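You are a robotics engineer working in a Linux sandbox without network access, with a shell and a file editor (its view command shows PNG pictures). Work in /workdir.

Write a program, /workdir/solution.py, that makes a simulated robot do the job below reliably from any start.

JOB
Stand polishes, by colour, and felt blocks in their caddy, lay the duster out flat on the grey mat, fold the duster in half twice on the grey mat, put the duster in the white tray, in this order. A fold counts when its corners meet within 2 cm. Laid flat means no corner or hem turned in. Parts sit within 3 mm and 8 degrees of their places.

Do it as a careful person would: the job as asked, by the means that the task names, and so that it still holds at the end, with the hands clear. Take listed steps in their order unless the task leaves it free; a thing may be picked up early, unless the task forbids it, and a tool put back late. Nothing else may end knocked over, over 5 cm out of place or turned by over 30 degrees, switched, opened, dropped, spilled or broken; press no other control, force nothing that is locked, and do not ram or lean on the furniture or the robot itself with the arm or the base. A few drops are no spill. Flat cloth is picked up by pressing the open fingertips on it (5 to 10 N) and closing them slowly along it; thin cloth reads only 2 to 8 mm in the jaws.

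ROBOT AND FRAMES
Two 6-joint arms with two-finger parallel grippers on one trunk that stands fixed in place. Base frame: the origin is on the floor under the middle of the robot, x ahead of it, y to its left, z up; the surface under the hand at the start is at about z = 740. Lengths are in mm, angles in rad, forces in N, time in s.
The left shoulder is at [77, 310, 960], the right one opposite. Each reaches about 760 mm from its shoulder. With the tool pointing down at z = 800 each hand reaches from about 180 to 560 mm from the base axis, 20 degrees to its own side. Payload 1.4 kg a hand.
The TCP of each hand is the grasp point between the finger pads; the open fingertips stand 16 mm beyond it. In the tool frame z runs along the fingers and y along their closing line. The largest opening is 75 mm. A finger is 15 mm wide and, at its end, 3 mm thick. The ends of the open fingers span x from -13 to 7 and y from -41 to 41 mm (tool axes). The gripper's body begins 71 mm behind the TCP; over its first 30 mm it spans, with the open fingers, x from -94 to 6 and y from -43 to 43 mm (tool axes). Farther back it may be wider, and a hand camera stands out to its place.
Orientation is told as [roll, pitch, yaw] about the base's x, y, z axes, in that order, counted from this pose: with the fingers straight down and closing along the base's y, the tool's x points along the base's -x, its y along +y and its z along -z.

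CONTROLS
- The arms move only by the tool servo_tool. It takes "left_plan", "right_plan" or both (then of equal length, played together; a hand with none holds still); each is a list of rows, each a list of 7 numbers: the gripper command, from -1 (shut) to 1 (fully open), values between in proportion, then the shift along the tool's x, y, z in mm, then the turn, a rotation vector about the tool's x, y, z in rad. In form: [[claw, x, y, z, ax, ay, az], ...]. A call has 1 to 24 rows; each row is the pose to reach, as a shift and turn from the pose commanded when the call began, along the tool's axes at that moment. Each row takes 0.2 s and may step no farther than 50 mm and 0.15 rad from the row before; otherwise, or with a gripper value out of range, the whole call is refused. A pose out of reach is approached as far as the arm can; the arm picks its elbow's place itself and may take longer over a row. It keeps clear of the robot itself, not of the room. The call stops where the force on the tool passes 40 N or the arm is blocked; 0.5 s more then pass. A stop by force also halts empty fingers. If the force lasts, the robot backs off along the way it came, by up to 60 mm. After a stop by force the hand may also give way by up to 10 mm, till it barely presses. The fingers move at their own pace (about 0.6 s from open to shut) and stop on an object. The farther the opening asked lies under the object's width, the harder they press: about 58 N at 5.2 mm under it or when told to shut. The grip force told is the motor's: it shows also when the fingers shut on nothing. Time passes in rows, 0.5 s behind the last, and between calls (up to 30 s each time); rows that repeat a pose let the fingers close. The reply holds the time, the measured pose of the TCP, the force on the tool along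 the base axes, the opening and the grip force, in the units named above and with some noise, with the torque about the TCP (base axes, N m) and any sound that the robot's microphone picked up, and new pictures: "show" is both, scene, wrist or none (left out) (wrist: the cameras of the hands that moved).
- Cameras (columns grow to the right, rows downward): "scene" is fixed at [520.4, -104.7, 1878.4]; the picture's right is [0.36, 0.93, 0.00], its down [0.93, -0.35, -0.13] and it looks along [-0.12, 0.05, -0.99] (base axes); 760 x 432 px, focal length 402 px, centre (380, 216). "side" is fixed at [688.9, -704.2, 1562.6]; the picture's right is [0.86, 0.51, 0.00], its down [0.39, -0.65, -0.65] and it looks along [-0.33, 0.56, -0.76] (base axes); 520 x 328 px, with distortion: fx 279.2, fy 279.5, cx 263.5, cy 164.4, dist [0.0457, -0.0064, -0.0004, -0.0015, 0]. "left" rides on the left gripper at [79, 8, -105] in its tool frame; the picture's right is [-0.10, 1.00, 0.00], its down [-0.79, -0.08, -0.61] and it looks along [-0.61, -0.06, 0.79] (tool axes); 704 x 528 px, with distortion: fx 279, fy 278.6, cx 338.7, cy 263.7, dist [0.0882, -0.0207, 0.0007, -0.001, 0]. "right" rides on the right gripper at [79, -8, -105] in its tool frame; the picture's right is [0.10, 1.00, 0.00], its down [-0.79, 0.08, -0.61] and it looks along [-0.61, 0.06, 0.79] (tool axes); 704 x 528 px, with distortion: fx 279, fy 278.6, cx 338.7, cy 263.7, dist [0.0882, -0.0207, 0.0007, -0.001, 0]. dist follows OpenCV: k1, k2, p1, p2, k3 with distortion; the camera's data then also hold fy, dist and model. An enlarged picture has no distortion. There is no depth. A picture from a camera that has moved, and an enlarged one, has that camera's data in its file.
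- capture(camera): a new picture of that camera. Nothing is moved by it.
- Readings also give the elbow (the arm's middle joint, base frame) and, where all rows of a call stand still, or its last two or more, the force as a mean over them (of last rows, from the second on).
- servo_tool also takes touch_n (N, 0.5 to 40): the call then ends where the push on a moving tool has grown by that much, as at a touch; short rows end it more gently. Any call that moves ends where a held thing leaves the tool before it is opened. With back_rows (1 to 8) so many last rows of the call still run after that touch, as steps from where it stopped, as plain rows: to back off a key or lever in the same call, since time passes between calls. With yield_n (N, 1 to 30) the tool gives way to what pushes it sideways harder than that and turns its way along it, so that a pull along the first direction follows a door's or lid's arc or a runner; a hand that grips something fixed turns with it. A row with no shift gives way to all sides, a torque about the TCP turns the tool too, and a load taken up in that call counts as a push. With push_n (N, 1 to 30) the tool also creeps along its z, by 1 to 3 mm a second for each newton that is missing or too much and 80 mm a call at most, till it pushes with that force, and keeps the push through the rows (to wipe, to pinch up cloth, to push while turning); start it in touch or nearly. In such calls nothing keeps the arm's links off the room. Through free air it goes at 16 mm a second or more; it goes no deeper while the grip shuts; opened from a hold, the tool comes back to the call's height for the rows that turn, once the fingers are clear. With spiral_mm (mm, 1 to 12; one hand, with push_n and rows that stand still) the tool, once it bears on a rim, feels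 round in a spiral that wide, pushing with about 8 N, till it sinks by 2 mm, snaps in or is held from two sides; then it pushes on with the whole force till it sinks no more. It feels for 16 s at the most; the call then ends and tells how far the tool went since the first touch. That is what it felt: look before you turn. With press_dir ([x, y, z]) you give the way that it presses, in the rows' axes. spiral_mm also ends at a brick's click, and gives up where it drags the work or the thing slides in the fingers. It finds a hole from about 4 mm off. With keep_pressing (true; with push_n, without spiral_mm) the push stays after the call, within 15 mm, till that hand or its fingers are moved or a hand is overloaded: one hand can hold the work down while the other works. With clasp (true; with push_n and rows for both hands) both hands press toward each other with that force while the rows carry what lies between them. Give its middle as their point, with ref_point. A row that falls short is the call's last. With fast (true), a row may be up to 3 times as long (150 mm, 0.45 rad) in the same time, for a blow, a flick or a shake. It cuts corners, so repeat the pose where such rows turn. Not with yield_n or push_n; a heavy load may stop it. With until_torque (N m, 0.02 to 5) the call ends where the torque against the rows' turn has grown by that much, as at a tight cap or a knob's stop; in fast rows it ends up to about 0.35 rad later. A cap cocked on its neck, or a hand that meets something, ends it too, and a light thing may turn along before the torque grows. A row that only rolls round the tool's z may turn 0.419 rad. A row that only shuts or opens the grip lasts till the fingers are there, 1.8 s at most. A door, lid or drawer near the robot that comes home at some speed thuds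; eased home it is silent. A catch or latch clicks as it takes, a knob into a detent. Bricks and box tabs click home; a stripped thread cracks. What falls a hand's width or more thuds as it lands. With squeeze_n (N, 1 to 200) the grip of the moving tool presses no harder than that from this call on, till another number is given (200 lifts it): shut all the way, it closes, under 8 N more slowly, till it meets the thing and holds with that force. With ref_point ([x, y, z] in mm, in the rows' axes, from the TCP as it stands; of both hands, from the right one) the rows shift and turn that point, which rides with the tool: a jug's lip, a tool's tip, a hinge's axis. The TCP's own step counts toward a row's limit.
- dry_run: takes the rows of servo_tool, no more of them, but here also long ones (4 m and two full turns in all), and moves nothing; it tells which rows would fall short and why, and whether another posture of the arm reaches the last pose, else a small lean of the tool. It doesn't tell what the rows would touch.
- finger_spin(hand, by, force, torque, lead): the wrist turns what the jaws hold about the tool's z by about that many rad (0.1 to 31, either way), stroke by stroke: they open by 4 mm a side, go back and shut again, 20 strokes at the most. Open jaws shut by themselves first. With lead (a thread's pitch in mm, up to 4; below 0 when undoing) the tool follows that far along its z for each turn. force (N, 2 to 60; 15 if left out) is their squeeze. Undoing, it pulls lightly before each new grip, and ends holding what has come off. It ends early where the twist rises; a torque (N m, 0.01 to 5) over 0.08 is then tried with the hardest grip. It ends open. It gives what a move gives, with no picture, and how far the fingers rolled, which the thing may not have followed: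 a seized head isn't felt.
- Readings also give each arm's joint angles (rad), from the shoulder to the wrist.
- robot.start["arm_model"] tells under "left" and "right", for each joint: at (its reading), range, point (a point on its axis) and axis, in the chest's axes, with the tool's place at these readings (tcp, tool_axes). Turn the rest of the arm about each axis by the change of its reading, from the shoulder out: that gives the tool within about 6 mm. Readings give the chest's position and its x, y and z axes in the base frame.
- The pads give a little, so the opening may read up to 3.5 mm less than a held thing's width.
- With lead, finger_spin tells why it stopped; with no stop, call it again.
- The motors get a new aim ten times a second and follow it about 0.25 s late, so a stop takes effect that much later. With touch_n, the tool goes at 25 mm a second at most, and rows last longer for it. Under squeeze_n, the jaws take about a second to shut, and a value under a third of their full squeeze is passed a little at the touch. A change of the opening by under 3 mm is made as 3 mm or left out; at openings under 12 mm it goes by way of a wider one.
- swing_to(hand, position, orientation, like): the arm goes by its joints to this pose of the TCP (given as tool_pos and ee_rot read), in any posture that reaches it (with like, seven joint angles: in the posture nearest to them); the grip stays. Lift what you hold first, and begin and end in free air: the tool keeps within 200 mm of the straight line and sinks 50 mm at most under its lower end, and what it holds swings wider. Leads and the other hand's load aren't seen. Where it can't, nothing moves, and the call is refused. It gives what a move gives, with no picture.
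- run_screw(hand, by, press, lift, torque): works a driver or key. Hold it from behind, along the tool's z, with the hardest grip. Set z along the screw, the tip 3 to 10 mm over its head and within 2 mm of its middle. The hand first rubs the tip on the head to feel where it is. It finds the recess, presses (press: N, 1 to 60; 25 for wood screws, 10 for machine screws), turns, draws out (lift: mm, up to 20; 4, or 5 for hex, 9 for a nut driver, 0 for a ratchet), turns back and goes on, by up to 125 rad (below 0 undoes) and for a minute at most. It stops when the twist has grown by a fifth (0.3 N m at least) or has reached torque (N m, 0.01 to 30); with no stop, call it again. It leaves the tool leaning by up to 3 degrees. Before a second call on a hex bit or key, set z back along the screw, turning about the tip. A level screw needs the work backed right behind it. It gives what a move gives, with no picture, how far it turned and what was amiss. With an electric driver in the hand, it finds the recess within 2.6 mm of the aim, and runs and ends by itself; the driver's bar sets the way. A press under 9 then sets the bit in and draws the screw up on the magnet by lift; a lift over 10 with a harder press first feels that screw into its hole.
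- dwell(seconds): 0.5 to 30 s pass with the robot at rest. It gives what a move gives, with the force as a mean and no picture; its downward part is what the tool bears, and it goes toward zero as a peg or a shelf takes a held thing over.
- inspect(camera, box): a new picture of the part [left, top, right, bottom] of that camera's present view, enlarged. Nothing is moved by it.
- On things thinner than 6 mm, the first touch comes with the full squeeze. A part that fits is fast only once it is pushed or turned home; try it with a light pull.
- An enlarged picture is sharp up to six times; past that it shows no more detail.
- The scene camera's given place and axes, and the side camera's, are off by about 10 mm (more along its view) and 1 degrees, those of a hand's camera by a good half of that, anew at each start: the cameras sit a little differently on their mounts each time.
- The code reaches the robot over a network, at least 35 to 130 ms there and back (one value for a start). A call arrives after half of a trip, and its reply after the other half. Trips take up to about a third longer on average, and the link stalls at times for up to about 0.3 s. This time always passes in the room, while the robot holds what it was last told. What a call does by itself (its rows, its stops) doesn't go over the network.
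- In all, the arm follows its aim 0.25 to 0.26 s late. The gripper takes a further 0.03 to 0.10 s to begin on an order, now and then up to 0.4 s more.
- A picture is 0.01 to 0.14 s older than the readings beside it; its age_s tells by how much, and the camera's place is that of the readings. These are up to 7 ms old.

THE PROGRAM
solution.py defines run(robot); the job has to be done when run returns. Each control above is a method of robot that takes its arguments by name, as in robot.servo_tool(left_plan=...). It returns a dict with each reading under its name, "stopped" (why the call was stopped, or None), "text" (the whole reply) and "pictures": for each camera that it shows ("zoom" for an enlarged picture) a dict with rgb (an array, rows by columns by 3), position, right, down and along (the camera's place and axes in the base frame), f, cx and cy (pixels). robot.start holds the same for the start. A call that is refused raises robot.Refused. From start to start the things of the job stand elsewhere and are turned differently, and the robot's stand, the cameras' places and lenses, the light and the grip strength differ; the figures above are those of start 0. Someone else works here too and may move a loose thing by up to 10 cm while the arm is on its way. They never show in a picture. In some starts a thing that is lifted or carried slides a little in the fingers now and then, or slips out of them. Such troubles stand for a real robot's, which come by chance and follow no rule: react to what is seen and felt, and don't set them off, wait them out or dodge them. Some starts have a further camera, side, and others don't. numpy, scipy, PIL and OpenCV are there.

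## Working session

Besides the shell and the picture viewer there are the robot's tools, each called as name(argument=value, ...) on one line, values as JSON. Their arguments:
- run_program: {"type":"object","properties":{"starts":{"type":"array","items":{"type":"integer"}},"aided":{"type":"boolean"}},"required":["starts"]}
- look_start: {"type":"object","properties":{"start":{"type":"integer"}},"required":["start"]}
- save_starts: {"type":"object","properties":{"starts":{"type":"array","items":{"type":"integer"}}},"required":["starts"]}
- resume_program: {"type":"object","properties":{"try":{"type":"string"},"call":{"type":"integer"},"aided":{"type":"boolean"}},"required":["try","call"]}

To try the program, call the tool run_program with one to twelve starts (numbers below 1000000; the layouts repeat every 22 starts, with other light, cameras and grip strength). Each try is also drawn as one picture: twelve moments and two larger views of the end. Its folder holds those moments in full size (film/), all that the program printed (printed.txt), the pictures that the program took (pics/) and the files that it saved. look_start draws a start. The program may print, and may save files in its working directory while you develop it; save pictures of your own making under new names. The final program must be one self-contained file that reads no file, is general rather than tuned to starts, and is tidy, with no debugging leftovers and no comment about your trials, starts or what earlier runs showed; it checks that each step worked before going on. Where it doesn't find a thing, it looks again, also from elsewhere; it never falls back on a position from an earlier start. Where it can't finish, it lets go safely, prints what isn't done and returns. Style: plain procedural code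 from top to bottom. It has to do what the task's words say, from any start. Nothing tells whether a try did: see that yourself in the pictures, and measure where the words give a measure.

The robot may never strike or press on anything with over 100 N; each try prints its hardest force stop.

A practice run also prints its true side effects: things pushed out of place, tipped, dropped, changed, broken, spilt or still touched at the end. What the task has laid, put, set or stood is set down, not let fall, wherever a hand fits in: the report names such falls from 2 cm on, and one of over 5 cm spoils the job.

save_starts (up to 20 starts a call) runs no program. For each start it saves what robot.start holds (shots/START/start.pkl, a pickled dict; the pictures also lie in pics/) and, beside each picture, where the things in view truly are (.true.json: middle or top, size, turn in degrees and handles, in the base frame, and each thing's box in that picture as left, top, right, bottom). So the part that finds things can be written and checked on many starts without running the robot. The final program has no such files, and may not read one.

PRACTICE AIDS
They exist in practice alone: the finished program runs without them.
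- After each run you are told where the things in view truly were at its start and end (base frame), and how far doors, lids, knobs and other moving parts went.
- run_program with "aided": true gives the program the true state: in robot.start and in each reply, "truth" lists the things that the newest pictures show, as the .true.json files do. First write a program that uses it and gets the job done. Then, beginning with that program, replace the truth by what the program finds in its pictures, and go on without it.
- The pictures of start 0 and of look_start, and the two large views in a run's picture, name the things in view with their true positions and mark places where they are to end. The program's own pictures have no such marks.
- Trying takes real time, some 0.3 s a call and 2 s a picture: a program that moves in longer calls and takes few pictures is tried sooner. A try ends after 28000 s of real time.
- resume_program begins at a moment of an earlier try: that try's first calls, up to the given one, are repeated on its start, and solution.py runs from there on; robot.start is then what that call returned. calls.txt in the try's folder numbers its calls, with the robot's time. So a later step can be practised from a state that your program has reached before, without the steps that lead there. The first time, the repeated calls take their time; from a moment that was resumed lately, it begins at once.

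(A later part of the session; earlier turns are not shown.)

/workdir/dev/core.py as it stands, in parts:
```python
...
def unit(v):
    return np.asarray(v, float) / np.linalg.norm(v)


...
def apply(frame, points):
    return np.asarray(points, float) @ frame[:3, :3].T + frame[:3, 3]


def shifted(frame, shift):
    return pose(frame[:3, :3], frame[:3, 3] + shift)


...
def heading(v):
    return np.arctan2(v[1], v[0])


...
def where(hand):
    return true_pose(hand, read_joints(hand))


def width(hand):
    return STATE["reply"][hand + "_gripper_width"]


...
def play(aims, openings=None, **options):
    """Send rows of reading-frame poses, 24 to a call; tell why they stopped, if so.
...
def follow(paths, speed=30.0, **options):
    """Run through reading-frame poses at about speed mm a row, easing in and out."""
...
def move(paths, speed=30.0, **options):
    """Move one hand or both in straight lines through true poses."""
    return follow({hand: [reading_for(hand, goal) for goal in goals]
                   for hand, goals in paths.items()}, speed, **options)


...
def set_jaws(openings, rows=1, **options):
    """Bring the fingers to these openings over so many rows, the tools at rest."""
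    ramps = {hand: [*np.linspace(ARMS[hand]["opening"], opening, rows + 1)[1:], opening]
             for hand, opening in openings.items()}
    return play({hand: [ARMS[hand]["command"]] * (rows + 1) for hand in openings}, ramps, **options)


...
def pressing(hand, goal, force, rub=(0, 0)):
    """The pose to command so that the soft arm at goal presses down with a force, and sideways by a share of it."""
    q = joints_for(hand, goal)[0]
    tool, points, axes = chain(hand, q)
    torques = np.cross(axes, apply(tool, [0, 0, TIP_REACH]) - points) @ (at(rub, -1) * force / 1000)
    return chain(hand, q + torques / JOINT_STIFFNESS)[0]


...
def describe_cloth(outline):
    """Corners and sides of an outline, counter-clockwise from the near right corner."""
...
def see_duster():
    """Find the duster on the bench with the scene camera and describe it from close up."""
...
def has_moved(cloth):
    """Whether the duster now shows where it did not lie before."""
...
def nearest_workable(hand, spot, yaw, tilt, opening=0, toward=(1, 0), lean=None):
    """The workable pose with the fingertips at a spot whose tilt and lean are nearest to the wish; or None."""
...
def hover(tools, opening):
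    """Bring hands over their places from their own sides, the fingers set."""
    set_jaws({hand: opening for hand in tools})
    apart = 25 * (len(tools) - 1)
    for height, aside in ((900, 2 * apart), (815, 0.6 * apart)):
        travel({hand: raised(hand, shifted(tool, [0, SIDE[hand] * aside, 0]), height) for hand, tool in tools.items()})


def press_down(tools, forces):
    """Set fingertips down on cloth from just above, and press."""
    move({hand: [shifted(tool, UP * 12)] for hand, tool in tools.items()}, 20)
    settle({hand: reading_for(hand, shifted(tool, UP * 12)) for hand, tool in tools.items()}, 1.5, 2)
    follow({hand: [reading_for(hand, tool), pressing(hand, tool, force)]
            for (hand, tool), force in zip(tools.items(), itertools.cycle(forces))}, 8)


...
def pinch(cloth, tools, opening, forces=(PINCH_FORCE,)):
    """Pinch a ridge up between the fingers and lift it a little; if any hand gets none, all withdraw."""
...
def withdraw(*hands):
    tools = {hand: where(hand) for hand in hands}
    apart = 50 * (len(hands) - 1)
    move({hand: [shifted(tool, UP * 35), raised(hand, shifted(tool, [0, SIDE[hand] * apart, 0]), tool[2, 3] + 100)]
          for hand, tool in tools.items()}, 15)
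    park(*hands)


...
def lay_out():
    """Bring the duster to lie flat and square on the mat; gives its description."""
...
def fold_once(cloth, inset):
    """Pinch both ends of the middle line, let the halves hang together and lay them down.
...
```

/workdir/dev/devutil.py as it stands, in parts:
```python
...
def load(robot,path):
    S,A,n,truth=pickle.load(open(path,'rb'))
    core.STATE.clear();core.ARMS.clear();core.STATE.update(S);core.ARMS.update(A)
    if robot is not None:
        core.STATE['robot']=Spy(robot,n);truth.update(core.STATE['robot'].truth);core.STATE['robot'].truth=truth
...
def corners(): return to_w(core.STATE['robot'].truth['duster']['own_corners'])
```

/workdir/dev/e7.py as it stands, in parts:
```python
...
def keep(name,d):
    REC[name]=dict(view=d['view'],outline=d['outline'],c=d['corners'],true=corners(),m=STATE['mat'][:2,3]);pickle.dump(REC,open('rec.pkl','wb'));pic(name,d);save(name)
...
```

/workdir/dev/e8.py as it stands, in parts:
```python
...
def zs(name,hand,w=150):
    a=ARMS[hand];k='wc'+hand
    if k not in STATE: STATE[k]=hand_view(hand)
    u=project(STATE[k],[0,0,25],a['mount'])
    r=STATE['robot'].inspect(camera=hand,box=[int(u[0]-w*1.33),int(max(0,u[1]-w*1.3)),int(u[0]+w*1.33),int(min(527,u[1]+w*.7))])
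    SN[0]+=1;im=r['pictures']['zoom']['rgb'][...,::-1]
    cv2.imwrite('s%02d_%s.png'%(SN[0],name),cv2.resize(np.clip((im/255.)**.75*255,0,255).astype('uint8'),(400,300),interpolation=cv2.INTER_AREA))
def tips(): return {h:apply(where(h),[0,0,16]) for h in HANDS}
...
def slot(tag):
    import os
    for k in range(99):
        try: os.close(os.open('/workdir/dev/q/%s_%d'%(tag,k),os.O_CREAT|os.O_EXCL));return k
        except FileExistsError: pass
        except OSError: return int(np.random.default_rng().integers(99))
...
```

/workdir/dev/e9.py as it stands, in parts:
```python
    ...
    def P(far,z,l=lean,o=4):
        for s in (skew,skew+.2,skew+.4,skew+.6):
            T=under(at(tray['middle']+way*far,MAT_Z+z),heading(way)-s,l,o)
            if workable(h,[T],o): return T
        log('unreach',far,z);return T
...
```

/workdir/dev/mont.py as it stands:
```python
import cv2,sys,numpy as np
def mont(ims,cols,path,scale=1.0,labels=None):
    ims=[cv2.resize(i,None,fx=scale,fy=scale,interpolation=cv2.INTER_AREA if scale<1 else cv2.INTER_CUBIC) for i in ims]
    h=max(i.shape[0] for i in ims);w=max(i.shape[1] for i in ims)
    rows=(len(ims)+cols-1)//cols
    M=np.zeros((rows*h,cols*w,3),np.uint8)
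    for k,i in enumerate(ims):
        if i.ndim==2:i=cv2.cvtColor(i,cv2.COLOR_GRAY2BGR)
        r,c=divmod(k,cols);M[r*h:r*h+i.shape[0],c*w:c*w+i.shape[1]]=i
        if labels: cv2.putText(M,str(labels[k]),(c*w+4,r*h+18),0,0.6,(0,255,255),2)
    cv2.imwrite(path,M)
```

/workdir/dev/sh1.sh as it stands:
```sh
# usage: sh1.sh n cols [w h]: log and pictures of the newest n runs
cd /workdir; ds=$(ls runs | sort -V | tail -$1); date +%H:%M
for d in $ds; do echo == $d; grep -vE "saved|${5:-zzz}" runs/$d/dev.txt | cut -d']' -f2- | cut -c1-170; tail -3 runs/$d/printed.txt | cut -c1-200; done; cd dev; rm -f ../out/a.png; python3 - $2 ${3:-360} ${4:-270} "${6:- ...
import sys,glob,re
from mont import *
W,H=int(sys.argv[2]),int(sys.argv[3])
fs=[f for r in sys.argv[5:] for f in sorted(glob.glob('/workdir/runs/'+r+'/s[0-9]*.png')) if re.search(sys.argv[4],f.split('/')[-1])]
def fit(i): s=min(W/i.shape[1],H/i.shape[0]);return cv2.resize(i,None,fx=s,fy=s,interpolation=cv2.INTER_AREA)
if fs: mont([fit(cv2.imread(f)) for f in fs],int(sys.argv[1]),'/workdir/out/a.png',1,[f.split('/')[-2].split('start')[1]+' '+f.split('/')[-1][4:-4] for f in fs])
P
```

View /workdir/out/a.png

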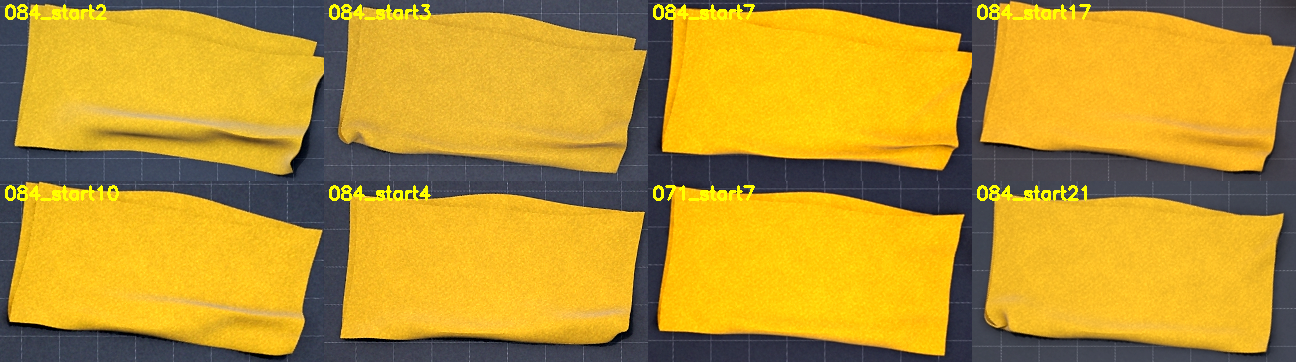

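```bash
cd /workdir/dev; python3 - <<'E'
from e9 import *
def fake(cloth,paths,*a):
    for h,p in paths.items(): print('  ',h[0],'x',I([T[0,3] for T in p[3:6]]),'lean',[round(float(-np.arcsin(T[0,2])),1) for T in p],'tilt',[round(float(abs(np.arctan2(T[1,2],-T[2,2]))),1) for T in p])
    return True
core.lay_over=fake
for r in (2,3,7,17,10,4,21,9):
    load(None,'/workdir/runs/084_start%d/laid.pkl'%r);R=pickle.load(open('/workdir/runs/084_start%d/rec.pkl'%r,'rb'))['laid']
    print(r,I(R['m']));fold_once(describe_cloth(R['outline']),8)
E
```

```text
2 [436, 138]
   r x [336, 250, 265] lean [-0.0, 0.1, 0.1, 0.1, 0.3, 0.3, 0.3, 0.3, 0.3, 0.3, 0.2] tilt [0.3, 0.4, 0.4, 0.4, 0.4, 0.4, 0.4, 0.4, 0.4, 0.4, 0.4]
   l x [357, 271, 286] lean [0.0, 0.1, 0.1, 0.1, 0.4, 0.4, 0.4, 0.4, 0.4, 0.4, 0.3] tilt [0.3, 0.3, 0.3, 0.3, 0.3, 0.3, 0.3, 0.3, 0.3, 0.3, 0.3]
3 [468, 62]
   r x [362, 283, 298] lean [-0.0, 0.1, 0.1, 0.1, 0.3, 0.3, 0.3, 0.3, 0.3, 0.3, 0.2] tilt [0.3, 0.4, 0.4, 0.4, 0.4, 0.4, 0.4, 0.4, 0.4, 0.4, 0.4]
   l x [382, 303, 318] lean [0.0, 0.1, 0.1, 0.1, 0.4, 0.4, 0.4, 0.4, 0.3, 0.3, 0.2] tilt [0.3, 0.3, 0.3, 0.3, 0.3, 0.3, 0.3, 0.3, 0.3, 0.3, 0.3]
7 [488, 130]
   r x [387, 304, 319] lean [-0.0, 0.1, 0.1, 0.1, 0.3, 0.3, 0.3, 0.3, 0.2, 0.2, 0.1] tilt [0.3, 0.4, 0.4, 0.4, 0.4, 0.4, 0.4, 0.4, 0.4, 0.4, 0.4]
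   l x [405, 321, 338] lean [0.0, 0.1, 0.1, 0.1, 0.3, 0.4, 0.4, 0.3, 0.3, 0.2, 0.1] tilt [0.3, 0.3, 0.3, 0.3, 0.3, 0.4, 0.4, 0.3, 0.3, 0.3, 0.3]
17 [456, 178]
   r x [346, 268, 283] lean [-0.0, 0.1, 0.1, 0.1, 0.3, 0.3, 0.3, 0.3, 0.2, 0.1, -0.0] tilt [0.3, 0.4, 0.4, 0.4, 0.4, 0.4, 0.4, 0.4, 0.4, 0.4, 0.3]
   l x [372, 291, 305] lean [0.0, 0.1, 0.1, 0.1, 0.2, 0.2, 0.2, 0.2, 0.2, 0.1, 0.0] tilt [0.3, 0.3, 0.3, 0.3, 0.3, 0.3, 0.3, 0.3, 0.3, 0.3, 0.3]
10 [408, 154]
   r x [309, 221, 236] lean [-0.0, 0.1, 0.1, 0.1, 0.3, 0.3, 0.3, 0.3, 0.3, 0.3, 0.2] tilt [0.3, 0.4, 0.4, 0.4, 0.4, 0.4, 0.4, 0.4, 0.4, 0.4, 0.4]
   l x [331, 244, 259] lean [0.0, 0.1, 0.1, 0.1, 0.4, 0.4, 0.4, 0.4, 0.4, 0.4, 0.3] tilt [0.3, 0.3, 0.3, 0.3, 0.3, 0.3, 0.3, 0.3, 0.3, 0.3, 0.3]
4 [416, 10]
   r x [322, 234, 249] lean [-0.0, 0.1, 0.1, 0.1, 0.4, 0.4, 0.4, 0.4, 0.4, 0.4, 0.4] tilt [0.3, 0.4, 0.4, 0.4, 0.4, 0.4, 0.4, 0.4, 0.4, 0.4, 0.4]
   l x [334, 247, 262] lean [0.0, 0.1, 0.1, 0.1, 0.4, 0.4, 0.4, 0.4, 0.4, 0.4, 0.4] tilt [0.3, 0.3, 0.3, 0.3, 0.4, 0.4, 0.4, 0.4, 0.4, 0.4, 0.4]
21 [468, 50]
   r x [364, 286, 301] lean [-0.0, 0.1, 0.1, 0.1, 0.4, 0.4, 0.4, 0.4, 0.3, 0.2, 0.1] tilt [0.3, 0.4, 0.4, 0.4, 0.4, 0.4, 0.4, 0.4, 0.4, 0.4, 0.4]
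   l x [378, 300, 315] lean [0.0, 0.1, 0.1, 0.1, 0.4, 0.4, 0.4, 0.4, 0.3, 0.3, 0.2] tilt [0.3, 0.3, 0.3, 0.3, 0.4, 0.4, 0.4, 0.4, 0.4, 0.4, 0.3]
9 [428, 94]
   r x [334, 243, 258] lean [-0.0, 0.1, 0.1, 0.1, 0.4, 0.4, 0.4, 0.4, 0.4, 0.4, 0.4] tilt [0.3, 0.4, 0.4, 0.4, 0.4, 0.4, 0.4, 0.4, 0.4, 0.4, 0.4]
   l x [353, 262, 277] lean [0.0, 0.1, 0.1, 0.1, 0.4, 0.4, 0.4, 0.4, 0.3, 0.3, 0.2] tilt [0.3, 0.3, 0.3, 0.3, 0.4, 0.4, 0.4, 0.4, 0.3, 0.3, 0.3]
```

```bash
cd /workdir/dev; cat > ../solution.py <<'E'
import sys,os; sys.path.insert(0,'/workdir/dev')
from e9 import *
def st(n):
    e=tb();t=tips();log(n,I((e-t['left'])[[0,3]]),I((e-t['right'])[[1,2]]),'z',I([t[h][2]-742 for h in HANDS]),'span',I(np.linalg.norm(t['left']-t['right'])),width('left'),width('right'));zs(n,'left',170)
def lay_over(cloth,paths,opening,forces,speed):
    pinch(cloth,{h:p[0] for h,p in paths.items()},opening,forces);st('pinch')
    move({h:p[1:5] for h,p in paths.items()},speed);st('hang')
    move({h:p[5:8] for h,p in paths.items()},speed);st('mid')
    move({h:p[8:] for h,p in paths.items()},speed);st('down')
    set_jaws({h:30 for h in HANDS},4);st('open')
    move({h:[shifted(where(h),UP*35)] for h in HANDS},15);st('up');withdraw(*HANDS);return True
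core.lay_over=lay_over
@guarded
def run(robot):
    load(robot,'/workdir/runs/084_start2/laid.pkl');LIMIT[0]=900
    fold_once(see_duster(),8);d=see_duster();e=corners()[:,:2];log('F1',I([e[0]-e[3],e[1]-e[2]]));pic('f',d)
E
```

```text
(no output)
```

resume_program(try="084_start2", call=161, aided=true)

```text
start 2: the program ran to its end; ended at 350 s after 37 calls; force stops 0; side effects: none; picture: runs/089_start2/film.png
truly, at the start (base frame, mm): polish caddy middle [528.0, 469.0, 757.0], turned -79.0 degrees; coarse polish middle [329.0, 467.0, 786.0], turned -139.0 degrees; medium polish middle [348.0, 402.0, 786.0], turned 11.0 degrees; fine polish middle [424.0, 612.0, 786.0], turned 8.0 degrees; felt block middle [352.0, 632.0, 772.0], turned 163.0 degrees; felt block middle [259.0, 403.0, 772.0], turned 5.0 degrees; duster middle [345.0, -204.0, 741.0], its own corners [[193.0, -43.0, 736.0], [187.0, -345.0, 730.0], [488.0, -359.0, 741.0], [496.0, -57.0, 746.0]], 100% lying open; grey mat top [425.0, 120.0, 742.0], turned -90.0 degrees; white tray top [633.0, -188.0, 744.0], turned -73.0 degrees; tray middle [633.0, -188.0, 752.0], turned -73.0 degrees
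truly, at the end (base frame, mm): polish caddy middle [528.0, 469.0, 757.0], turned -79.0 degrees; coarse polish middle [329.0, 467.0, 786.0], turned -139.0 degrees; medium polish middle [348.0, 402.0, 786.0], turned 11.0 degrees; fine polish middle [424.0, 612.0, 786.0], turned 8.0 degrees; felt block middle [352.0, 632.0, 772.0], turned 163.0 degrees; felt block middle [259.0, 403.0, 772.0], turned 5.0 degrees; duster middle [414.0, 128.0, 745.0], its own corners [[380.0, 296.0, 743.0], [324.0, 0.0, 745.0], [322.0, -16.0, 743.0], [360.0, 283.0, 743.0]], 54% lying open; grey mat top [425.0, 120.0, 742.0], turned -90.0 degrees; white tray top [633.0, -188.0, 744.0], turned -73.0 degrees
```

```bash
cd /workdir/dev; sh sh1.sh 1 4 330 250
```

```text
10:59
== 089_start2
 W [('r', 2.5, [1, 2], 0.35), ('l', 2.3, [-3, 2], 0.35)]
 pinch [[-106, 39, -15], [124, 10, -14]] [[-134, 8, -10], [135, -24, -10]] z [16, 11] span 268 2.3 2.5
 hang [[2, 35, -106], [9, 19, -133]] [[-7, 4, -135], [7, -13, -140]] z [166, 162] span 267 2.5 2.5
 mid [[-33, 40, -100], [-52, 27, -100]] [[-75, 11, -98], [-75, -6, -99]] z [101, 100] span 266 2.5 2.5
 down [[-97, 44, -13], [-118, 31, -13]] [[-135, 14, -9], [-136, -3, -11]] z [14, 12] span 267 2.5 2.5
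 open [[-101, 44, -13], [-121, 31, -13]] [[-136, 14, -6], [-137, -2, -8]] z [14, 9] span 267 30.0 30.0
 up [[-98, 42, -42], [-118, 29, -42]] [[-133, 13, -31], [-135, -3, -33]] z [43, 34] span 267 30.0 30.0
 F1 [[20, 13], [2, 16]]
```

View /workdir/out/a.png

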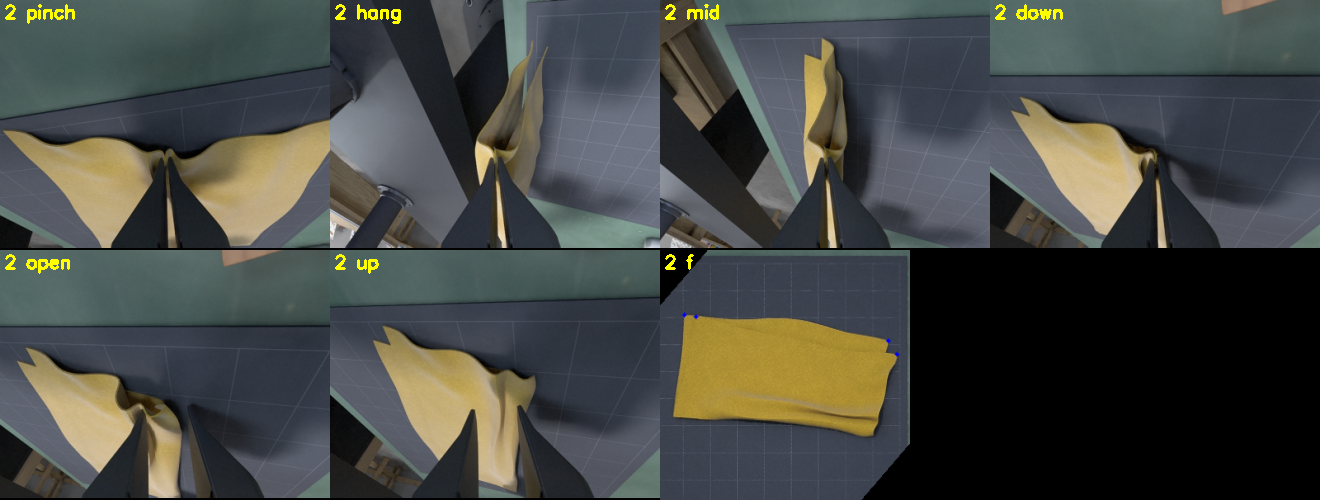

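```bash
cd /workdir/dev; cat > ../solution.py <<'E'
import sys,os; sys.path.insert(0,'/workdir/dev')
from e9 import *
def st(n):
    e=tb();t=tips();log(n,I(np.linalg.norm((e-t['left'])[[0,3],:2],axis=1)),I(np.linalg.norm((e-t['right'])[[1,2],:2],axis=1)),'z',[round(float(apply(where(h),[7,0,16])[2]-742),1) for h in HANDS],width('left'),width('right'),STATE['reply']['left_force'],STATE['reply']['left_grip_force']);zs(n,'left',55)
def lay_over(cloth,paths,opening,forces,speed):
    G={h:p[0] for h,p in paths.items()};hover(G,36);has_moved(cloth);press_down(G,forces);st('36')
    for o in (27,18,9,4.5,0): set_jaws({h:o for h in G},2);st(str(o))
    move({h:[shifted(T,UP*15)] for h,T in G.items()},10);st('up');set_jaws({h:36 for h in G},4);st('open');return True
core.lay_over=lay_over
@guarded
def run(robot):
    load(robot,'/workdir/runs/084_start2/laid.pkl');LIMIT[0]=900
    fold_once(see_duster(),8)
E
```

```text
(no output)
```

resume_program(try="084_start2", call=161, aided=true)

```text
start 2: the program ran to its end; ended at 333 s after 35 calls; force stops 0; side effects: pk cloth is still touched; picture: runs/090_start2/film.png
truly, at the start (base frame, mm): polish caddy middle [528.0, 469.0, 757.0], turned -79.0 degrees; coarse polish middle [329.0, 467.0, 786.0], turned -139.0 degrees; medium polish middle [348.0, 402.0, 786.0], turned 11.0 degrees; fine polish middle [424.0, 612.0, 786.0], turned 8.0 degrees; felt block middle [352.0, 632.0, 772.0], turned 163.0 degrees; felt block middle [259.0, 403.0, 772.0], turned 5.0 degrees; duster middle [345.0, -204.0, 741.0], its own corners [[193.0, -43.0, 736.0], [187.0, -345.0, 730.0], [488.0, -359.0, 741.0], [496.0, -57.0, 746.0]], 100% lying open; grey mat top [425.0, 120.0, 742.0], turned -90.0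 degrees; white tray top [633.0, -188.0, 744.0], turned -73.0 degrees; tray middle [633.0, -188.0, 752.0], turned -73.0 degrees
truly, at the end (base frame, mm): polish caddy middle [528.0, 469.0, 757.0], turned -79.0 degrees; coarse polish middle [329.0, 467.0, 786.0], turned -139.0 degrees; medium polish middle [348.0, 402.0, 786.0], turned 11.0 degrees; fine polish middle [424.0, 612.0, 786.0], turned 8.0 degrees; felt block middle [352.0, 632.0, 772.0], turned 163.0 degrees; felt block middle [259.0, 403.0, 772.0], turned 5.0 degrees; duster middle [429.0, 136.0, 745.0], its own corners [[321.0, 306.0, 743.0], [279.0, 7.0, 743.0], [548.0, -25.0, 743.0], [560.0, 275.0, 744.0]], 88% lying open; grey mat top [425.0, 120.0, 742.0], turned -90.0 degrees; white tray top [633.0, -188.0, 744.0], turned -73.0 degrees; tray middle [633.0, -188.0, 752.0], turned -73.0 degrees; small enamel tin middle [720.0, 530.0, 776.0], turned -65.0 degrees
```

```bash
cd /workdir/dev; sh sh1.sh 1 4 330 250
```

```text
11:01
== 090_start2
 36 [144, 154] [148, 155] z [1.4, 1.6] 36.0 36.0 [1.3, -0.5, 9.7] 0.1
 27 [140, 152] [144, 152] z [1.5, 1.8] 26.3 26.3 [-3.3, -0.3, 8.1] 0.7
 18 [119, 146] [139, 147] z [1.7, 1.8] 16.9 16.6 [-0.1, -0.3, 8.5] 2.2
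 9 [115, 134] [134, 141] z [1.5, 1.7] 8.8 7.4 [3.1, 0.6, 6.1] 0.0
 4.5 [114, 126] [133, 138] z [1.5, 1.7] 4.9 4.7 [-0.6, 0.0, 7.4] 0.0
 0 [113, 126] [133, 138] z [1.4, 1.7] 2.2 2.1 [0.1, -0.7, 7.9] 56.6
 up [112, 127] [135, 136] z [12.7, 9.9] 2.2 2.1 [-4.5, -0.8, -0.6] 55.5
 open [116, 131] [134, 137] z [13.3, 10.9] 36.4 36.1 [1.3, -0.4, -0.4] 0.1
```

View /workdir/out/a.png

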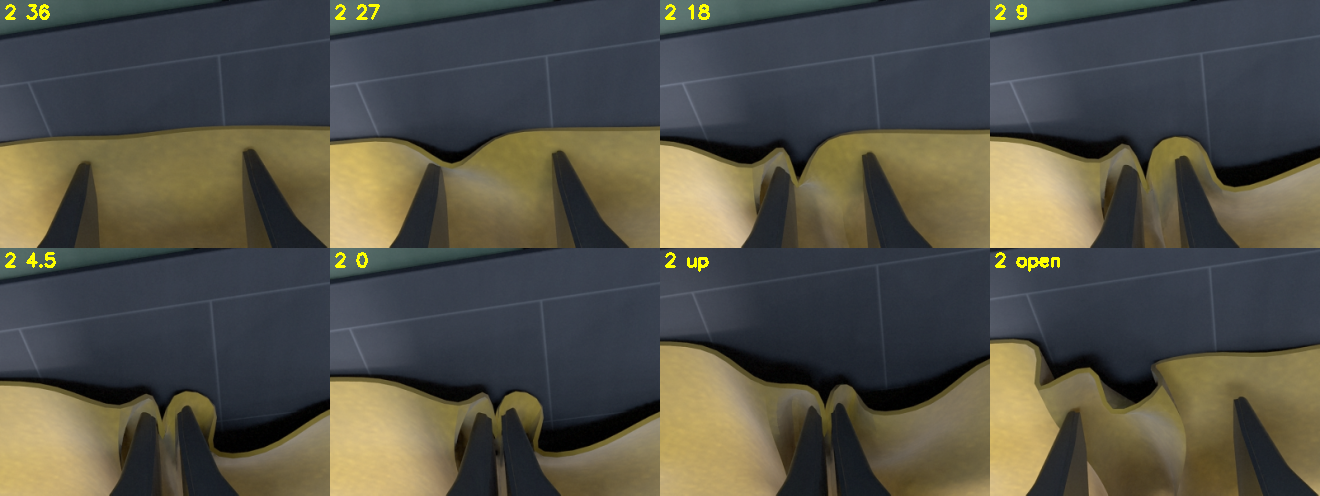

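```bash
cd /workdir/dev; cat >> e9.py <<'E'
def study(rng,rows):
    pair={'right':[1,2],'left':[0,3]};out=[]
    for n,k in enumerate(rows):
        e=tb()[:,:2];across=unit(e[[0,3]].mean(0)-e[[1,2]].mean(0));G={};P={}
        for h in HANDS:
            a,b=e[pair[h]];inw=-SIDE[h]*across;p=P[h]=dict(h=h,n=n,k=k,F=float(rng.choice([2.5,4.5,7])),op=float(rng.choice([26,36,48])),ease=int(rng.integers(2)),L0=np.linalg.norm(a-b))
            spot=a+(b-a)*k/24+inw*(11+(6 if h=='left' else -8)*np.sin(np.pi*k/24)**2)
            G[h]=nearest_workable(h,at(spot,CLOTH_Z),heading(inw),rng.choice([0,0,.35]),p['op'])
        G={h:T for h,T in G.items() if T is not None}
        if not G: continue
        if n==0: hover(G,36)
        set_jaws({h:P[h]['op'] for h in G});press_down(G,[P[h]['F'] for h in G])
        for h,T in G.items():
            a,b=e[pair[h]];P[h].update(tilt=float(np.arccos(-T[2,2])),ph=(apply(where(h),[7,0,16])[:2]-a)@unit(b-a)/P[h]['L0']*300-k*12.5,Fz=STATE['reply'][h+'_force'][2],roll=float(where(h)[2,1]))
        s=np.linspace(0,1,10)[1:]
        play({h:[pressing(h,T,P[h]['F']*(1-P[h]['ease']*.7*x)) for x in [*s,1,1,1]] for h,T in G.items()},{h:[*(P[h]['op']*(1-s)),0,0,0] for h in G})
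        for h in G: P[h]['W0']=width(h)
        move({h:[shifted(T,UP*15)] for h,T in G.items()},10);e=tb()[:,:2]
        for h in G:
            t=apply(where(h),[7,0,16])[:2];l=np.linalg.norm(e[pair[h]]-t,axis=1);P[h].update(W=width(h),dl=(l-np.array([k,24-k])/24*P[h]['L0']).tolist());out.append(P[h])
        pickle.dump(out,open('study.pkl','wb'))
        follow({h:[pressing(h,T,2.5)] for h,T in G.items()},8);set_jaws({h:P[h]['op']+10 for h in G},7);move({h:[shifted(T,UP*25)] for h,T in G.items()},12)
    withdraw(*HANDS);pic('end',see_duster())
E
cat > ../solution.py <<'E'
import sys,os; sys.path.insert(0,'/workdir/dev')
from e9 import *
@guarded
def run(robot):
    if robot.start['time_s']>1: load(robot,'/workdir/runs/084_start2/laid.pkl');LIMIT[0]=900;study(np.random.default_rng(99),[12,8]);return
    k=slot('b92');cal(robot);LIMIT[0]=900;keep('laid',lay_out());log('lag',I(REC.get('lag',[])))
    study(np.random.default_rng(k),[12,8,16,4,20,10,14,6,18,12,8,16])
E
```

```text
(no output)
```

resume_program(try="084_start2", call=161, aided=true)

```text
start 2: the program ran to its end; ended at 359 s after 34 calls; force stops 0; side effects: none; picture: runs/091_start2/film.png
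truly, at the start (base frame, mm): polish caddy middle [528.0, 469.0, 757.0], turned -79.0 degrees; coarse polish middle [329.0, 467.0, 786.0], turned -139.0 degrees; medium polish middle [348.0, 402.0, 786.0], turned 11.0 degrees; fine polish middle [424.0, 612.0, 786.0], turned 8.0 degrees; felt block middle [352.0, 632.0, 772.0], turned 163.0 degrees; felt block middle [259.0, 403.0, 772.0], turned 5.0 degrees; duster middle [345.0, -204.0, 741.0], its own corners [[193.0, -43.0, 736.0], [187.0, -345.0, 730.0], [488.0, -359.0, 741.0], [496.0, -57.0, 746.0]], 100% lying open; grey mat top [425.0, 120.0, 742.0], turned -90.0 degrees; white tray top [633.0, -188.0, 744.0], turned -73.0 degrees; tray middle [633.0, -188.0, 752.0], turned -73.0 degrees
truly, at the end (base frame, mm): polish caddy middle [528.0, 469.0, 757.0], turned -79.0 degrees; coarse polish middle [329.0, 467.0, 786.0], turned -139.0 degrees; medium polish middle [348.0, 402.0, 786.0], turned 11.0 degrees; fine polish middle [424.0, 612.0, 786.0], turned 8.0 degrees; felt block middle [352.0, 632.0, 772.0], turned 163.0 degrees; felt block middle [259.0, 403.0, 772.0], turned 5.0 degrees; duster middle [431.0, 135.0, 744.0], its own corners [[299.0, 301.0, 743.0], [280.0, 0.0, 743.0], [560.0, -25.0, 743.0], [565.0, 276.0, 744.0]], 93% lying open; grey mat top [425.0, 120.0, 742.0], turned -90.0 degrees; white tray top [633.0, -188.0, 744.0], turned -73.0 degrees
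```

```bash
cd /workdir/runs; cat 091*/dev.txt; python3 -c "
import pickle,glob,numpy as np
for p in pickle.load(open(glob.glob('091*/study.pkl')[0],'rb')): print({k:(v if isinstance(v,str) else np.round(v,1).tolist()) for k,v in p.items()})"
```

```text
{'h': 'left', 'n': 0, 'k': 12, 'F': 7.0, 'op': 36.0, 'ease': 1, 'L0': 296.1, 'tilt': 0.0, 'ph': -4.3, 'Fz': 8.1, 'roll': -0.0, 'W0': 1.6, 'W': 1.6, 'dl': [-24.7, -24.3]}
{'h': 'right', 'n': 0, 'k': 12, 'F': 2.5, 'op': 36.0, 'ease': 1, 'L0': 303.1, 'tilt': 0.3, 'ph': -0.5, 'Fz': 3.4, 'roll': 0.0, 'W0': 2.2, 'W': 2.2, 'dl': [-17.0, -14.9]}
{'h': 'left', 'n': 1, 'k': 8, 'F': 7.0, 'op': 36.0, 'ease': 0, 'L0': 276.1, 'tilt': 0.0, 'ph': -4.4, 'Fz': 7.1, 'roll': -0.0, 'W0': 2.5, 'W': 2.3, 'dl': [-15.8, -11.8]}
{'h': 'right', 'n': 1, 'k': 8, 'F': 4.5, 'op': 26.0, 'ease': 1, 'L0': 300.4, 'tilt': 0.0, 'ph': -1.5, 'Fz': 6.4, 'roll': 0.0, 'W0': 0.0, 'W': 0.0, 'dl': [4.5, -2.5]}
```

run_program(starts=[1,4,5,9,10,12,21,3], aided=true)

```text
start 1: the program ran to its end; ended at 596 s after 312 calls; force stops 0; side effects: none; picture: runs/092_start1/film.png
truly, at the start (base frame, mm): polish caddy middle [568.0, 323.0, 757.0], turned -109.0 degrees; coarse polish middle [425.0, 316.0, 786.0], turned 13.0 degrees; medium polish middle [385.0, 208.0, 786.0], turned 0.0 degrees; fine polish middle [366.0, 272.0, 786.0], turned -140.0 degrees; felt block middle [437.0, 439.0, 772.0], turned -112.0 degrees; felt block middle [294.0, 265.0, 772.0], turned 75.0 degrees; duster middle [391.0, -354.0, 740.0], its own corners [[244.0, -189.0, 735.0], [239.0, -490.0, 716.0], [530.0, -512.0, 741.0], [546.0, -211.0, 745.0]], 100% lying open; grey mat top [475.0, -30.0, 742.0], turned -90.0 degrees; white tray top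 [661.0, -379.0, 744.0], turned -86.0 degrees; tray middle [661.0, -379.0, 752.0], turned -86.0 degrees
truly, at the end (base frame, mm): polish caddy middle [568.0, 323.0, 757.0], turned -109.0 degrees; coarse polish middle [425.0, 316.0, 786.0], turned 13.0 degrees; medium polish middle [385.0, 208.0, 786.0], turned 0.0 degrees; fine polish middle [366.0, 272.0, 786.0], turned -140.0 degrees; felt block middle [437.0, 439.0, 772.0], turned -112.0 degrees; felt block middle [294.0, 265.0, 772.0], turned 75.0 degrees; duster middle [432.0, 3.0, 744.0], its own corners [[350.0, 191.0, 741.0], [258.0, -86.0, 741.0], [512.0, -179.0, 743.0], [585.0, 112.0, 745.0]], 91% lying open; grey mat top [475.0, -30.0, 742.0], turned -90.0 degrees; white tray top [661.0, -379.0, 744.0], turned -86.0 degrees

start 4: the program ran to its end; ended at 479 s after 241 calls; force stops 0; side effects: none; picture: runs/092_start4/film.png
truly, at the start (base frame, mm): polish caddy middle [496.0, 389.0, 757.0], turned -81.0 degrees; coarse polish middle [300.0, 326.0, 786.0], turned 17.0 degrees; medium polish middle [386.0, 318.0, 786.0], turned -26.0 degrees; fine polish middle [346.0, 387.0, 786.0], turned 40.0 degrees; felt block middle [290.0, 466.0, 772.0], turned -96.0 degrees; felt block middle [268.0, 257.0, 772.0], turned 26.0 degrees; duster middle [347.0, -395.0, 741.0], its own corners [[200.0, -229.0, 741.0], [187.0, -530.0, 726.0], [485.0, -554.0, 741.0], [503.0, -253.0, 742.0]], 100% lying open; grey mat top [425.0, 20.0, 742.0], turned -90.0 degrees; white tray top [621.0, -333.0, 744.0], turned -93.0 degrees
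truly, at the end (base frame, mm): polish caddy middle [496.0, 389.0, 757.0], turned -81.0 degrees; coarse polish middle [300.0, 326.0, 786.0], turned 17.0 degrees; medium polish middle [386.0, 325.0, 786.0], turned -28.0 degrees; fine polish middle [346.0, 387.0, 786.0], turned 40.0 degrees; felt block middle [290.0, 466.0, 772.0], turned -96.0 degrees; felt block middle [268.0, 257.0, 772.0], turned 26.0 degrees; duster middle [438.0, 34.0, 744.0], its own corners [[294.0, 185.0, 743.0], [300.0, -111.0, 743.0], [585.0, -105.0, 743.0], [552.0, 192.0, 745.0]], 94% lying open; grey mat top [425.0, 20.0, 742.0], turned -90.0 degrees; white tray top [621.0, -333.0, 744.0], turned -93.0 degrees

start 5: the program ran to its end; ended at 579 s after 293 calls; force stops 0; side effects: none; picture: runs/092_start5/film.png
truly, at the start (base frame, mm): polish caddy middle [496.0, 501.0, 757.0], turned -97.0 degrees; coarse polish middle [398.0, 559.0, 786.0], turned 70.0 degrees; medium polish middle [373.0, 433.0, 786.0], turned 101.0 degrees; fine polish middle [336.0, 500.0, 786.0], turned -142.0 degrees; felt block middle [281.0, 608.0, 772.0], turned -58.0 degrees; felt block middle [265.0, 412.0, 772.0], turned -84.0 degrees; duster middle [357.0, -162.0, 741.0], its own corners [[203.0, -3.0, 741.0], [199.0, -304.0, 741.0], [503.0, -314.0, 741.0], [506.0, -14.0, 744.0]], 100% lying open; grey mat top [425.0, 170.0, 742.0], turned -90.0 degrees; white tray top [615.0, -155.0, 744.0], turned -88.0 degrees; tray middle [615.0, -155.0, 752.0], turned -88.0 degrees
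truly, at the end (base frame, mm): polish caddy middle [496.0, 501.0, 757.0], turned -97.0 degrees; coarse polish middle [398.0, 559.0, 786.0], turned 70.0 degrees; medium polish middle [373.0, 433.0, 786.0], turned 101.0 degrees; fine polish middle [336.0, 500.0, 786.0], turned -142.0 degrees; felt block middle [281.0, 608.0, 772.0], turned -58.0 degrees; felt block middle [265.0, 412.0, 772.0], turned -84.0 degrees; duster middle [431.0, 145.0, 745.0], its own corners [[328.0, 326.0, 743.0], [276.0, 31.0, 743.0], [528.0, -27.0, 743.0], [593.0, 259.0, 744.0]], 91% lying open; grey mat top [425.0, 170.0, 742.0], turned -90.0 degrees; white tray top [615.0, -155.0, 744.0], turned -88.0 degrees

start 9: the program ran to its end; ended at 619 s after 304 calls; force stops 0; side effects: none; picture: runs/092_start9/film.png
truly, at the start (base frame, mm): polish caddy middle [543.0, 451.0, 757.0], turned -108.0 degrees; coarse polish middle [373.0, 373.0, 786.0], turned -140.0 degrees; medium polish middle [405.0, 307.0, 786.0], turned -84.0 degrees; fine polish middle [308.0, 565.0, 786.0], turned -32.0 degrees; felt block middle [340.0, 494.0, 772.0], turned 58.0 degrees; felt block middle [278.0, 361.0, 772.0], turned 131.0 degrees; duster middle [349.0, -351.0, 741.0], its own corners [[188.0, -199.0, 735.0], [197.0, -501.0, 741.0], [501.0, -496.0, 741.0], [491.0, -195.0, 742.0]], 100% lying open; grey mat top [425.0, 70.0, 742.0], turned -90.0 degrees; white tray top [657.0, -248.0, 744.0], turned -89.0 degrees
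truly, at the end (base frame, mm): polish caddy middle [543.0, 451.0, 757.0], turned -108.0 degrees; coarse polish middle [373.0, 373.0, 786.0], turned -140.0 degrees; medium polish middle [405.0, 307.0, 786.0], turned -84.0 degrees; fine polish middle [308.0, 565.0, 786.0], turned -32.0 degrees; felt block middle [340.0, 494.0, 772.0], turned 58.0 degrees; felt block middle [278.0, 361.0, 772.0], turned 131.0 degrees; duster middle [391.0, 75.0, 747.0], its own corners [[305.0, 243.0, 743.0], [271.0, -47.0, 743.0], [424.0, -90.0, 743.0], [542.0, 180.0, 744.0]], 71% lying open; grey mat top [425.0, 70.0, 742.0], turned -90.0 degrees; white tray top [657.0, -248.0, 744.0], turned -89.0 degrees

start 10: the program ran to its end; ended at 553 s after 243 calls; force stops 0; side effects: none; picture: runs/092_start10/film.png
truly, at the start (base frame, mm): polish caddy middle [523.0, 510.0, 757.0], turned 108.0 degrees; coarse polish middle [406.0, 521.0, 786.0], turned -124.0 degrees; medium polish middle [302.0, 413.0, 786.0], turned 31.0 degrees; fine polish middle [270.0, 577.0, 786.0], turned -176.0 degrees; felt block middle [363.0, 642.0, 772.0], turned 42.0 degrees; felt block middle [380.0, 422.0, 772.0], turned -103.0 degrees; duster middle [345.0, -246.0, 741.0], its own corners [[189.0, -90.0, 735.0], [191.0, -389.0, 735.0], [493.0, -395.0, 741.0], [492.0, -95.0, 742.0]], 100% lying open; grey mat top [425.0, 170.0, 742.0], turned -90.0 degrees; white tray top [604.0, -192.0, 744.0], turned -94.0 degrees; tray middle [604.0, -192.0, 752.0], turned -94.0 degrees
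truly, at the end (base frame, mm): polish caddy middle [523.0, 510.0, 757.0], turned 108.0 degrees; coarse polish middle [406.0, 521.0, 786.0], turned -124.0 degrees; medium polish middle [302.0, 413.0, 786.0], turned 31.0 degrees; fine polish middle [270.0, 577.0, 786.0], turned -176.0 degrees; felt block middle [363.0, 642.0, 772.0], turned 42.0 degrees; felt block middle [380.0, 422.0, 772.0], turned -103.0 degrees; duster middle [471.0, 164.0, 745.0], its own corners [[328.0, 310.0, 743.0], [356.0, 15.0, 743.0], [588.0, 13.0, 743.0], [592.0, 313.0, 744.0]], 85% lying open; grey mat top [425.0, 170.0, 742.0], turned -90.0 degrees; white tray top [604.0, -192.0, 744.0], turned -94.0 degrees

start 12: the program ran to its end; ended at 615 s after 306 calls; force stops 0; side effects: none; picture: runs/092_start12/film.png
truly, at the start (base frame, mm): polish caddy middle [548.0, 407.0, 757.0], turned -71.0 degrees; coarse polish middle [391.0, 434.0, 786.0], turned -1.0 degrees; medium polish middle [425.0, 336.0, 786.0], turned -2.0 degrees; fine polish middle [349.0, 525.0, 786.0], turned 107.0 degrees; felt block middle [331.0, 448.0, 772.0], turned -45.0 degrees; felt block middle [317.0, 318.0, 772.0], turned -69.0 degrees; duster middle [405.0, -294.0, 741.0], its own corners [[261.0, -125.0, 741.0], [238.0, -426.0, 735.0], [540.0, -456.0, 741.0], [563.0, -155.0, 742.0]], 100% lying open; grey mat top [475.0, 70.0, 742.0], turned -90.0 degrees; white tray top [688.0, -273.0, 744.0], turned -81.0 degrees
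truly, at the end (base frame, mm): polish caddy middle [548.0, 407.0, 757.0], turned -71.0 degrees; coarse polish middle [391.0, 434.0, 786.0], turned -1.0 degrees; medium polish middle [425.0, 336.0, 786.0], turned -2.0 degrees; fine polish middle [349.0, 525.0, 786.0], turned 107.0 degrees; felt block middle [331.0, 448.0, 772.0], turned -45.0 degrees; felt block middle [317.0, 318.0, 772.0], turned -69.0 degrees; duster middle [475.0, 76.0, 745.0], its own corners [[322.0, 221.0, 743.0], [346.0, -77.0, 743.0], [615.0, -67.0, 743.0], [591.0, 231.0, 745.0]], 93% lying open; grey mat top [475.0, 70.0, 742.0], turned -90.0 degrees; white tray top [688.0, -273.0, 744.0], turned -81.0 degrees

start 21: the program ran to its end; ended at 528 s after 269 calls; force stops 0; side effects: none; picture: runs/092_start21/film.png
truly, at the start (base frame, mm): polish caddy middle [594.0, 418.0, 757.0], turned -104.0 degrees; coarse polish middle [464.0, 419.0, 786.0], turned 169.0 degrees; medium polish middle [420.0, 329.0, 786.0], turned 76.0 degrees; fine polish middle [451.0, 487.0, 786.0], turned 2.0 degrees; felt block middle [331.0, 392.0, 772.0], turned 52.0 degrees; felt block middle [325.0, 323.0, 772.0], turned 74.0 degrees; duster middle [389.0, -311.0, 741.0], its own corners [[238.0, -152.0, 730.0], [238.0, -452.0, 721.0], [534.0, -463.0, 741.0], [536.0, -165.0, 753.0]], 100% lying open; grey mat top [475.0, 70.0, 742.0], turned -90.0 degrees; white tray top [662.0, -274.0, 744.0], turned -72.0 degrees; tray middle [662.0, -274.0, 752.0], turned -72.0 degrees
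truly, at the end (base frame, mm): polish caddy middle [594.0, 418.0, 757.0], turned -104.0 degrees; coarse polish middle [464.0, 419.0, 786.0], turned 169.0 degrees; medium polish middle [420.0, 329.0, 786.0], turned 77.0 degrees; fine polish middle [451.0, 487.0, 786.0], turned 2.0 degrees; felt block middle [331.0, 392.0, 772.0], turned 52.0 degrees; felt block middle [325.0, 323.0, 772.0], turned 74.0 degrees; duster middle [423.0, 96.0, 746.0], its own corners [[308.0, 255.0, 744.0], [313.0, -44.0, 743.0], [545.0, -50.0, 743.0], [534.0, 240.0, 744.0]], 79% lying open; grey mat top [475.0, 70.0, 742.0], turned -90.0 degrees; white tray top [662.0, -274.0, 744.0], turned -72.0 degrees

start 3: the program ran to its end; ended at 653 s after 300 calls; force stops 0; side effects: none; picture: runs/092_start3/film.png
truly, at the start (base frame, mm): polish caddy middle [589.0, 420.0, 757.0], turned 112.0 degrees; coarse polish middle [455.0, 392.0, 786.0], turned -70.0 degrees; medium polish middle [458.0, 278.0, 787.0], turned 126.0 degrees; fine polish middle [385.0, 570.0, 786.0], turned -64.0 degrees; felt block middle [318.0, 472.0, 772.0], turned 108.0 degrees; felt block middle [353.0, 387.0, 772.0], turned -59.0 degrees; duster middle [388.0, -279.0, 740.0], its own corners [[237.0, -125.0, 720.0], [238.0, -426.0, 728.0], [538.0, -427.0, 741.0], [533.0, -125.0, 742.0]], 100% lying open; grey mat top [475.0, 70.0, 742.0], turned -90.0 degrees; white tray top [687.0, -272.0, 744.0], turned -82.0 degrees
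truly, at the end (base frame, mm): polish caddy middle [589.0, 420.0, 757.0], turned 112.0 degrees; coarse polish middle [455.0, 392.0, 786.0], turned -70.0 degrees; medium polish middle [458.0, 278.0, 787.0], turned 126.0 degrees; fine polish middle [385.0, 570.0, 786.0], turned -64.0 degrees; felt block middle [318.0, 472.0, 772.0], turned 108.0 degrees; felt block middle [353.0, 387.0, 772.0], turned -59.0 degrees; duster middle [496.0, 69.0, 744.0], its own corners [[352.0, 219.0, 743.0], [356.0, -77.0, 743.0], [625.0, -74.0, 743.0], [608.0, 225.0, 744.0]], 92% lying open; grey mat top [475.0, 70.0, 742.0], turned -90.0 degrees; white tray top [687.0, -272.0, 744.0], turned -82.0 degrees
```

```bash
cd /workdir/runs; grep -h "lag\|EXC" 092*/dev.txt | cut -c1-150; cat > ../dev/an_study.py <<'E'
import pickle,glob,numpy as np,sys
D=[dict(p,s=f.split('/')[-2]) for a in sys.argv[1:] for f in glob.glob('/workdir/runs/'+a+'*/study.pkl') for p in pickle.load(open(f,'rb'))]
for p in D:
    p['ex']=-sum(p['dl'])-p['op'];p['r']='fail' if p['W']<1 else 'weird' if p['ex']>4 or p['W0']>3.2 else 'ok';p['t']=0 if p['tilt']<.12 else .2 if p['tilt']<.3 else .35
    p['ap']=min(3,int(abs(p['ph'])//2));p['L']=int(p['L0']>292)
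def tab(*ks):
    for v in sorted({tuple(p[k] for k in ks) for p in D}):
        S=[p for p in D if tuple(p[k] for k in ks)==v];print(ks,v,len(S),'ok/weird/fail',[sum(p['r']==r for p in S) for r in ('ok','weird','fail')])
if __name__=='__main__':
    print(np.histogram([p['ex'] for p in D if p['W']>1],np.arange(-20,30,4)))
    for ks in (['F'],['op'],['t'],['ease'],['ap'],['L'],['F','op']): tab(*ks)
E
python3 ../dev/an_study.py 092
```

```text
[162 293] lag [10, 15]
[95 162] lag [7]
[157 302] lag [6, 9]
[121 224] lag [8, 2]
[151 292] lag [7, 3]
[95 166] lag [10]
[141 275] lag [9]
[157 291] lag [11, 4]
(array([20, 17, 10, 11,  8,  6,  6,  1,  1,  1,  2,  0]), array([-20, -16, -12,  -8,  -4,   0,   4,   8,  12,  16,  20,  24,  28]))
('F',) (2.5,) 56 ok/weird/fail [34, 4, 18]
('F',) (4.5,) 63 ok/weird/fail [40, 7, 16]
('F',) (7.0,) 70 ok/weird/fail [44, 9, 17]
('op',) (26.0,) 53 ok/weird/fail [15, 5, 33]
('op',) (36.0,) 71 ok/weird/fail [51, 9, 11]
('op',) (48.0,) 65 ok/weird/fail [52, 6, 7]
('t',) (0,) 116 ok/weird/fail [67, 11, 38]
('t',) (0.2,) 7 ok/weird/fail [6, 0, 1]
('t',) (0.35,) 66 ok/weird/fail [45, 9, 12]
('ease',) (0,) 92 ok/weird/fail [54, 10, 28]
('ease',) (1,) 97 ok/weird/fail [64, 10, 23]
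('ap',) (0,) 173 ok/weird/fail [105, 19, 49]
('ap',) (1,) 15 ok/weird/fail [12, 1, 2]
('ap',) (2,) 1 ok/weird/fail [1, 0, 0]
('L',) (0,) 143 ok/weird/fail [97, 13, 33]
('L',) (1,) 46 ok/weird/fail [21, 7, 18]
('F', 'op') (2.5, 26.0) 16 ok/weird/fail [4, 1, 11]
('F', 'op') (2.5, 36.0) 20 ok/weird/fail [13, 2, 5]
('F', 'op') (2.5, 48.0) 20 ok/weird/fail [17, 1, 2]
('F', 'op') (4.5, 26.0) 12 ok/weird/fail [3, 0, 9]
('F', 'op') (4.5, 36.0) 28 ok/weird/fail [20, 5, 3]
('F', 'op') (4.5, 48.0) 23 ok/weird/fail [17, 2, 4]
('F', 'op') (7.0, 26.0) 25 ok/weird/fail [8, 4, 13]
('F', 'op') (7.0, 36.0) 23 ok/weird/fail [18, 2, 3]
('F', 'op') (7.0, 48.0) 22 ok/weird/fail [18, 3, 1]
```

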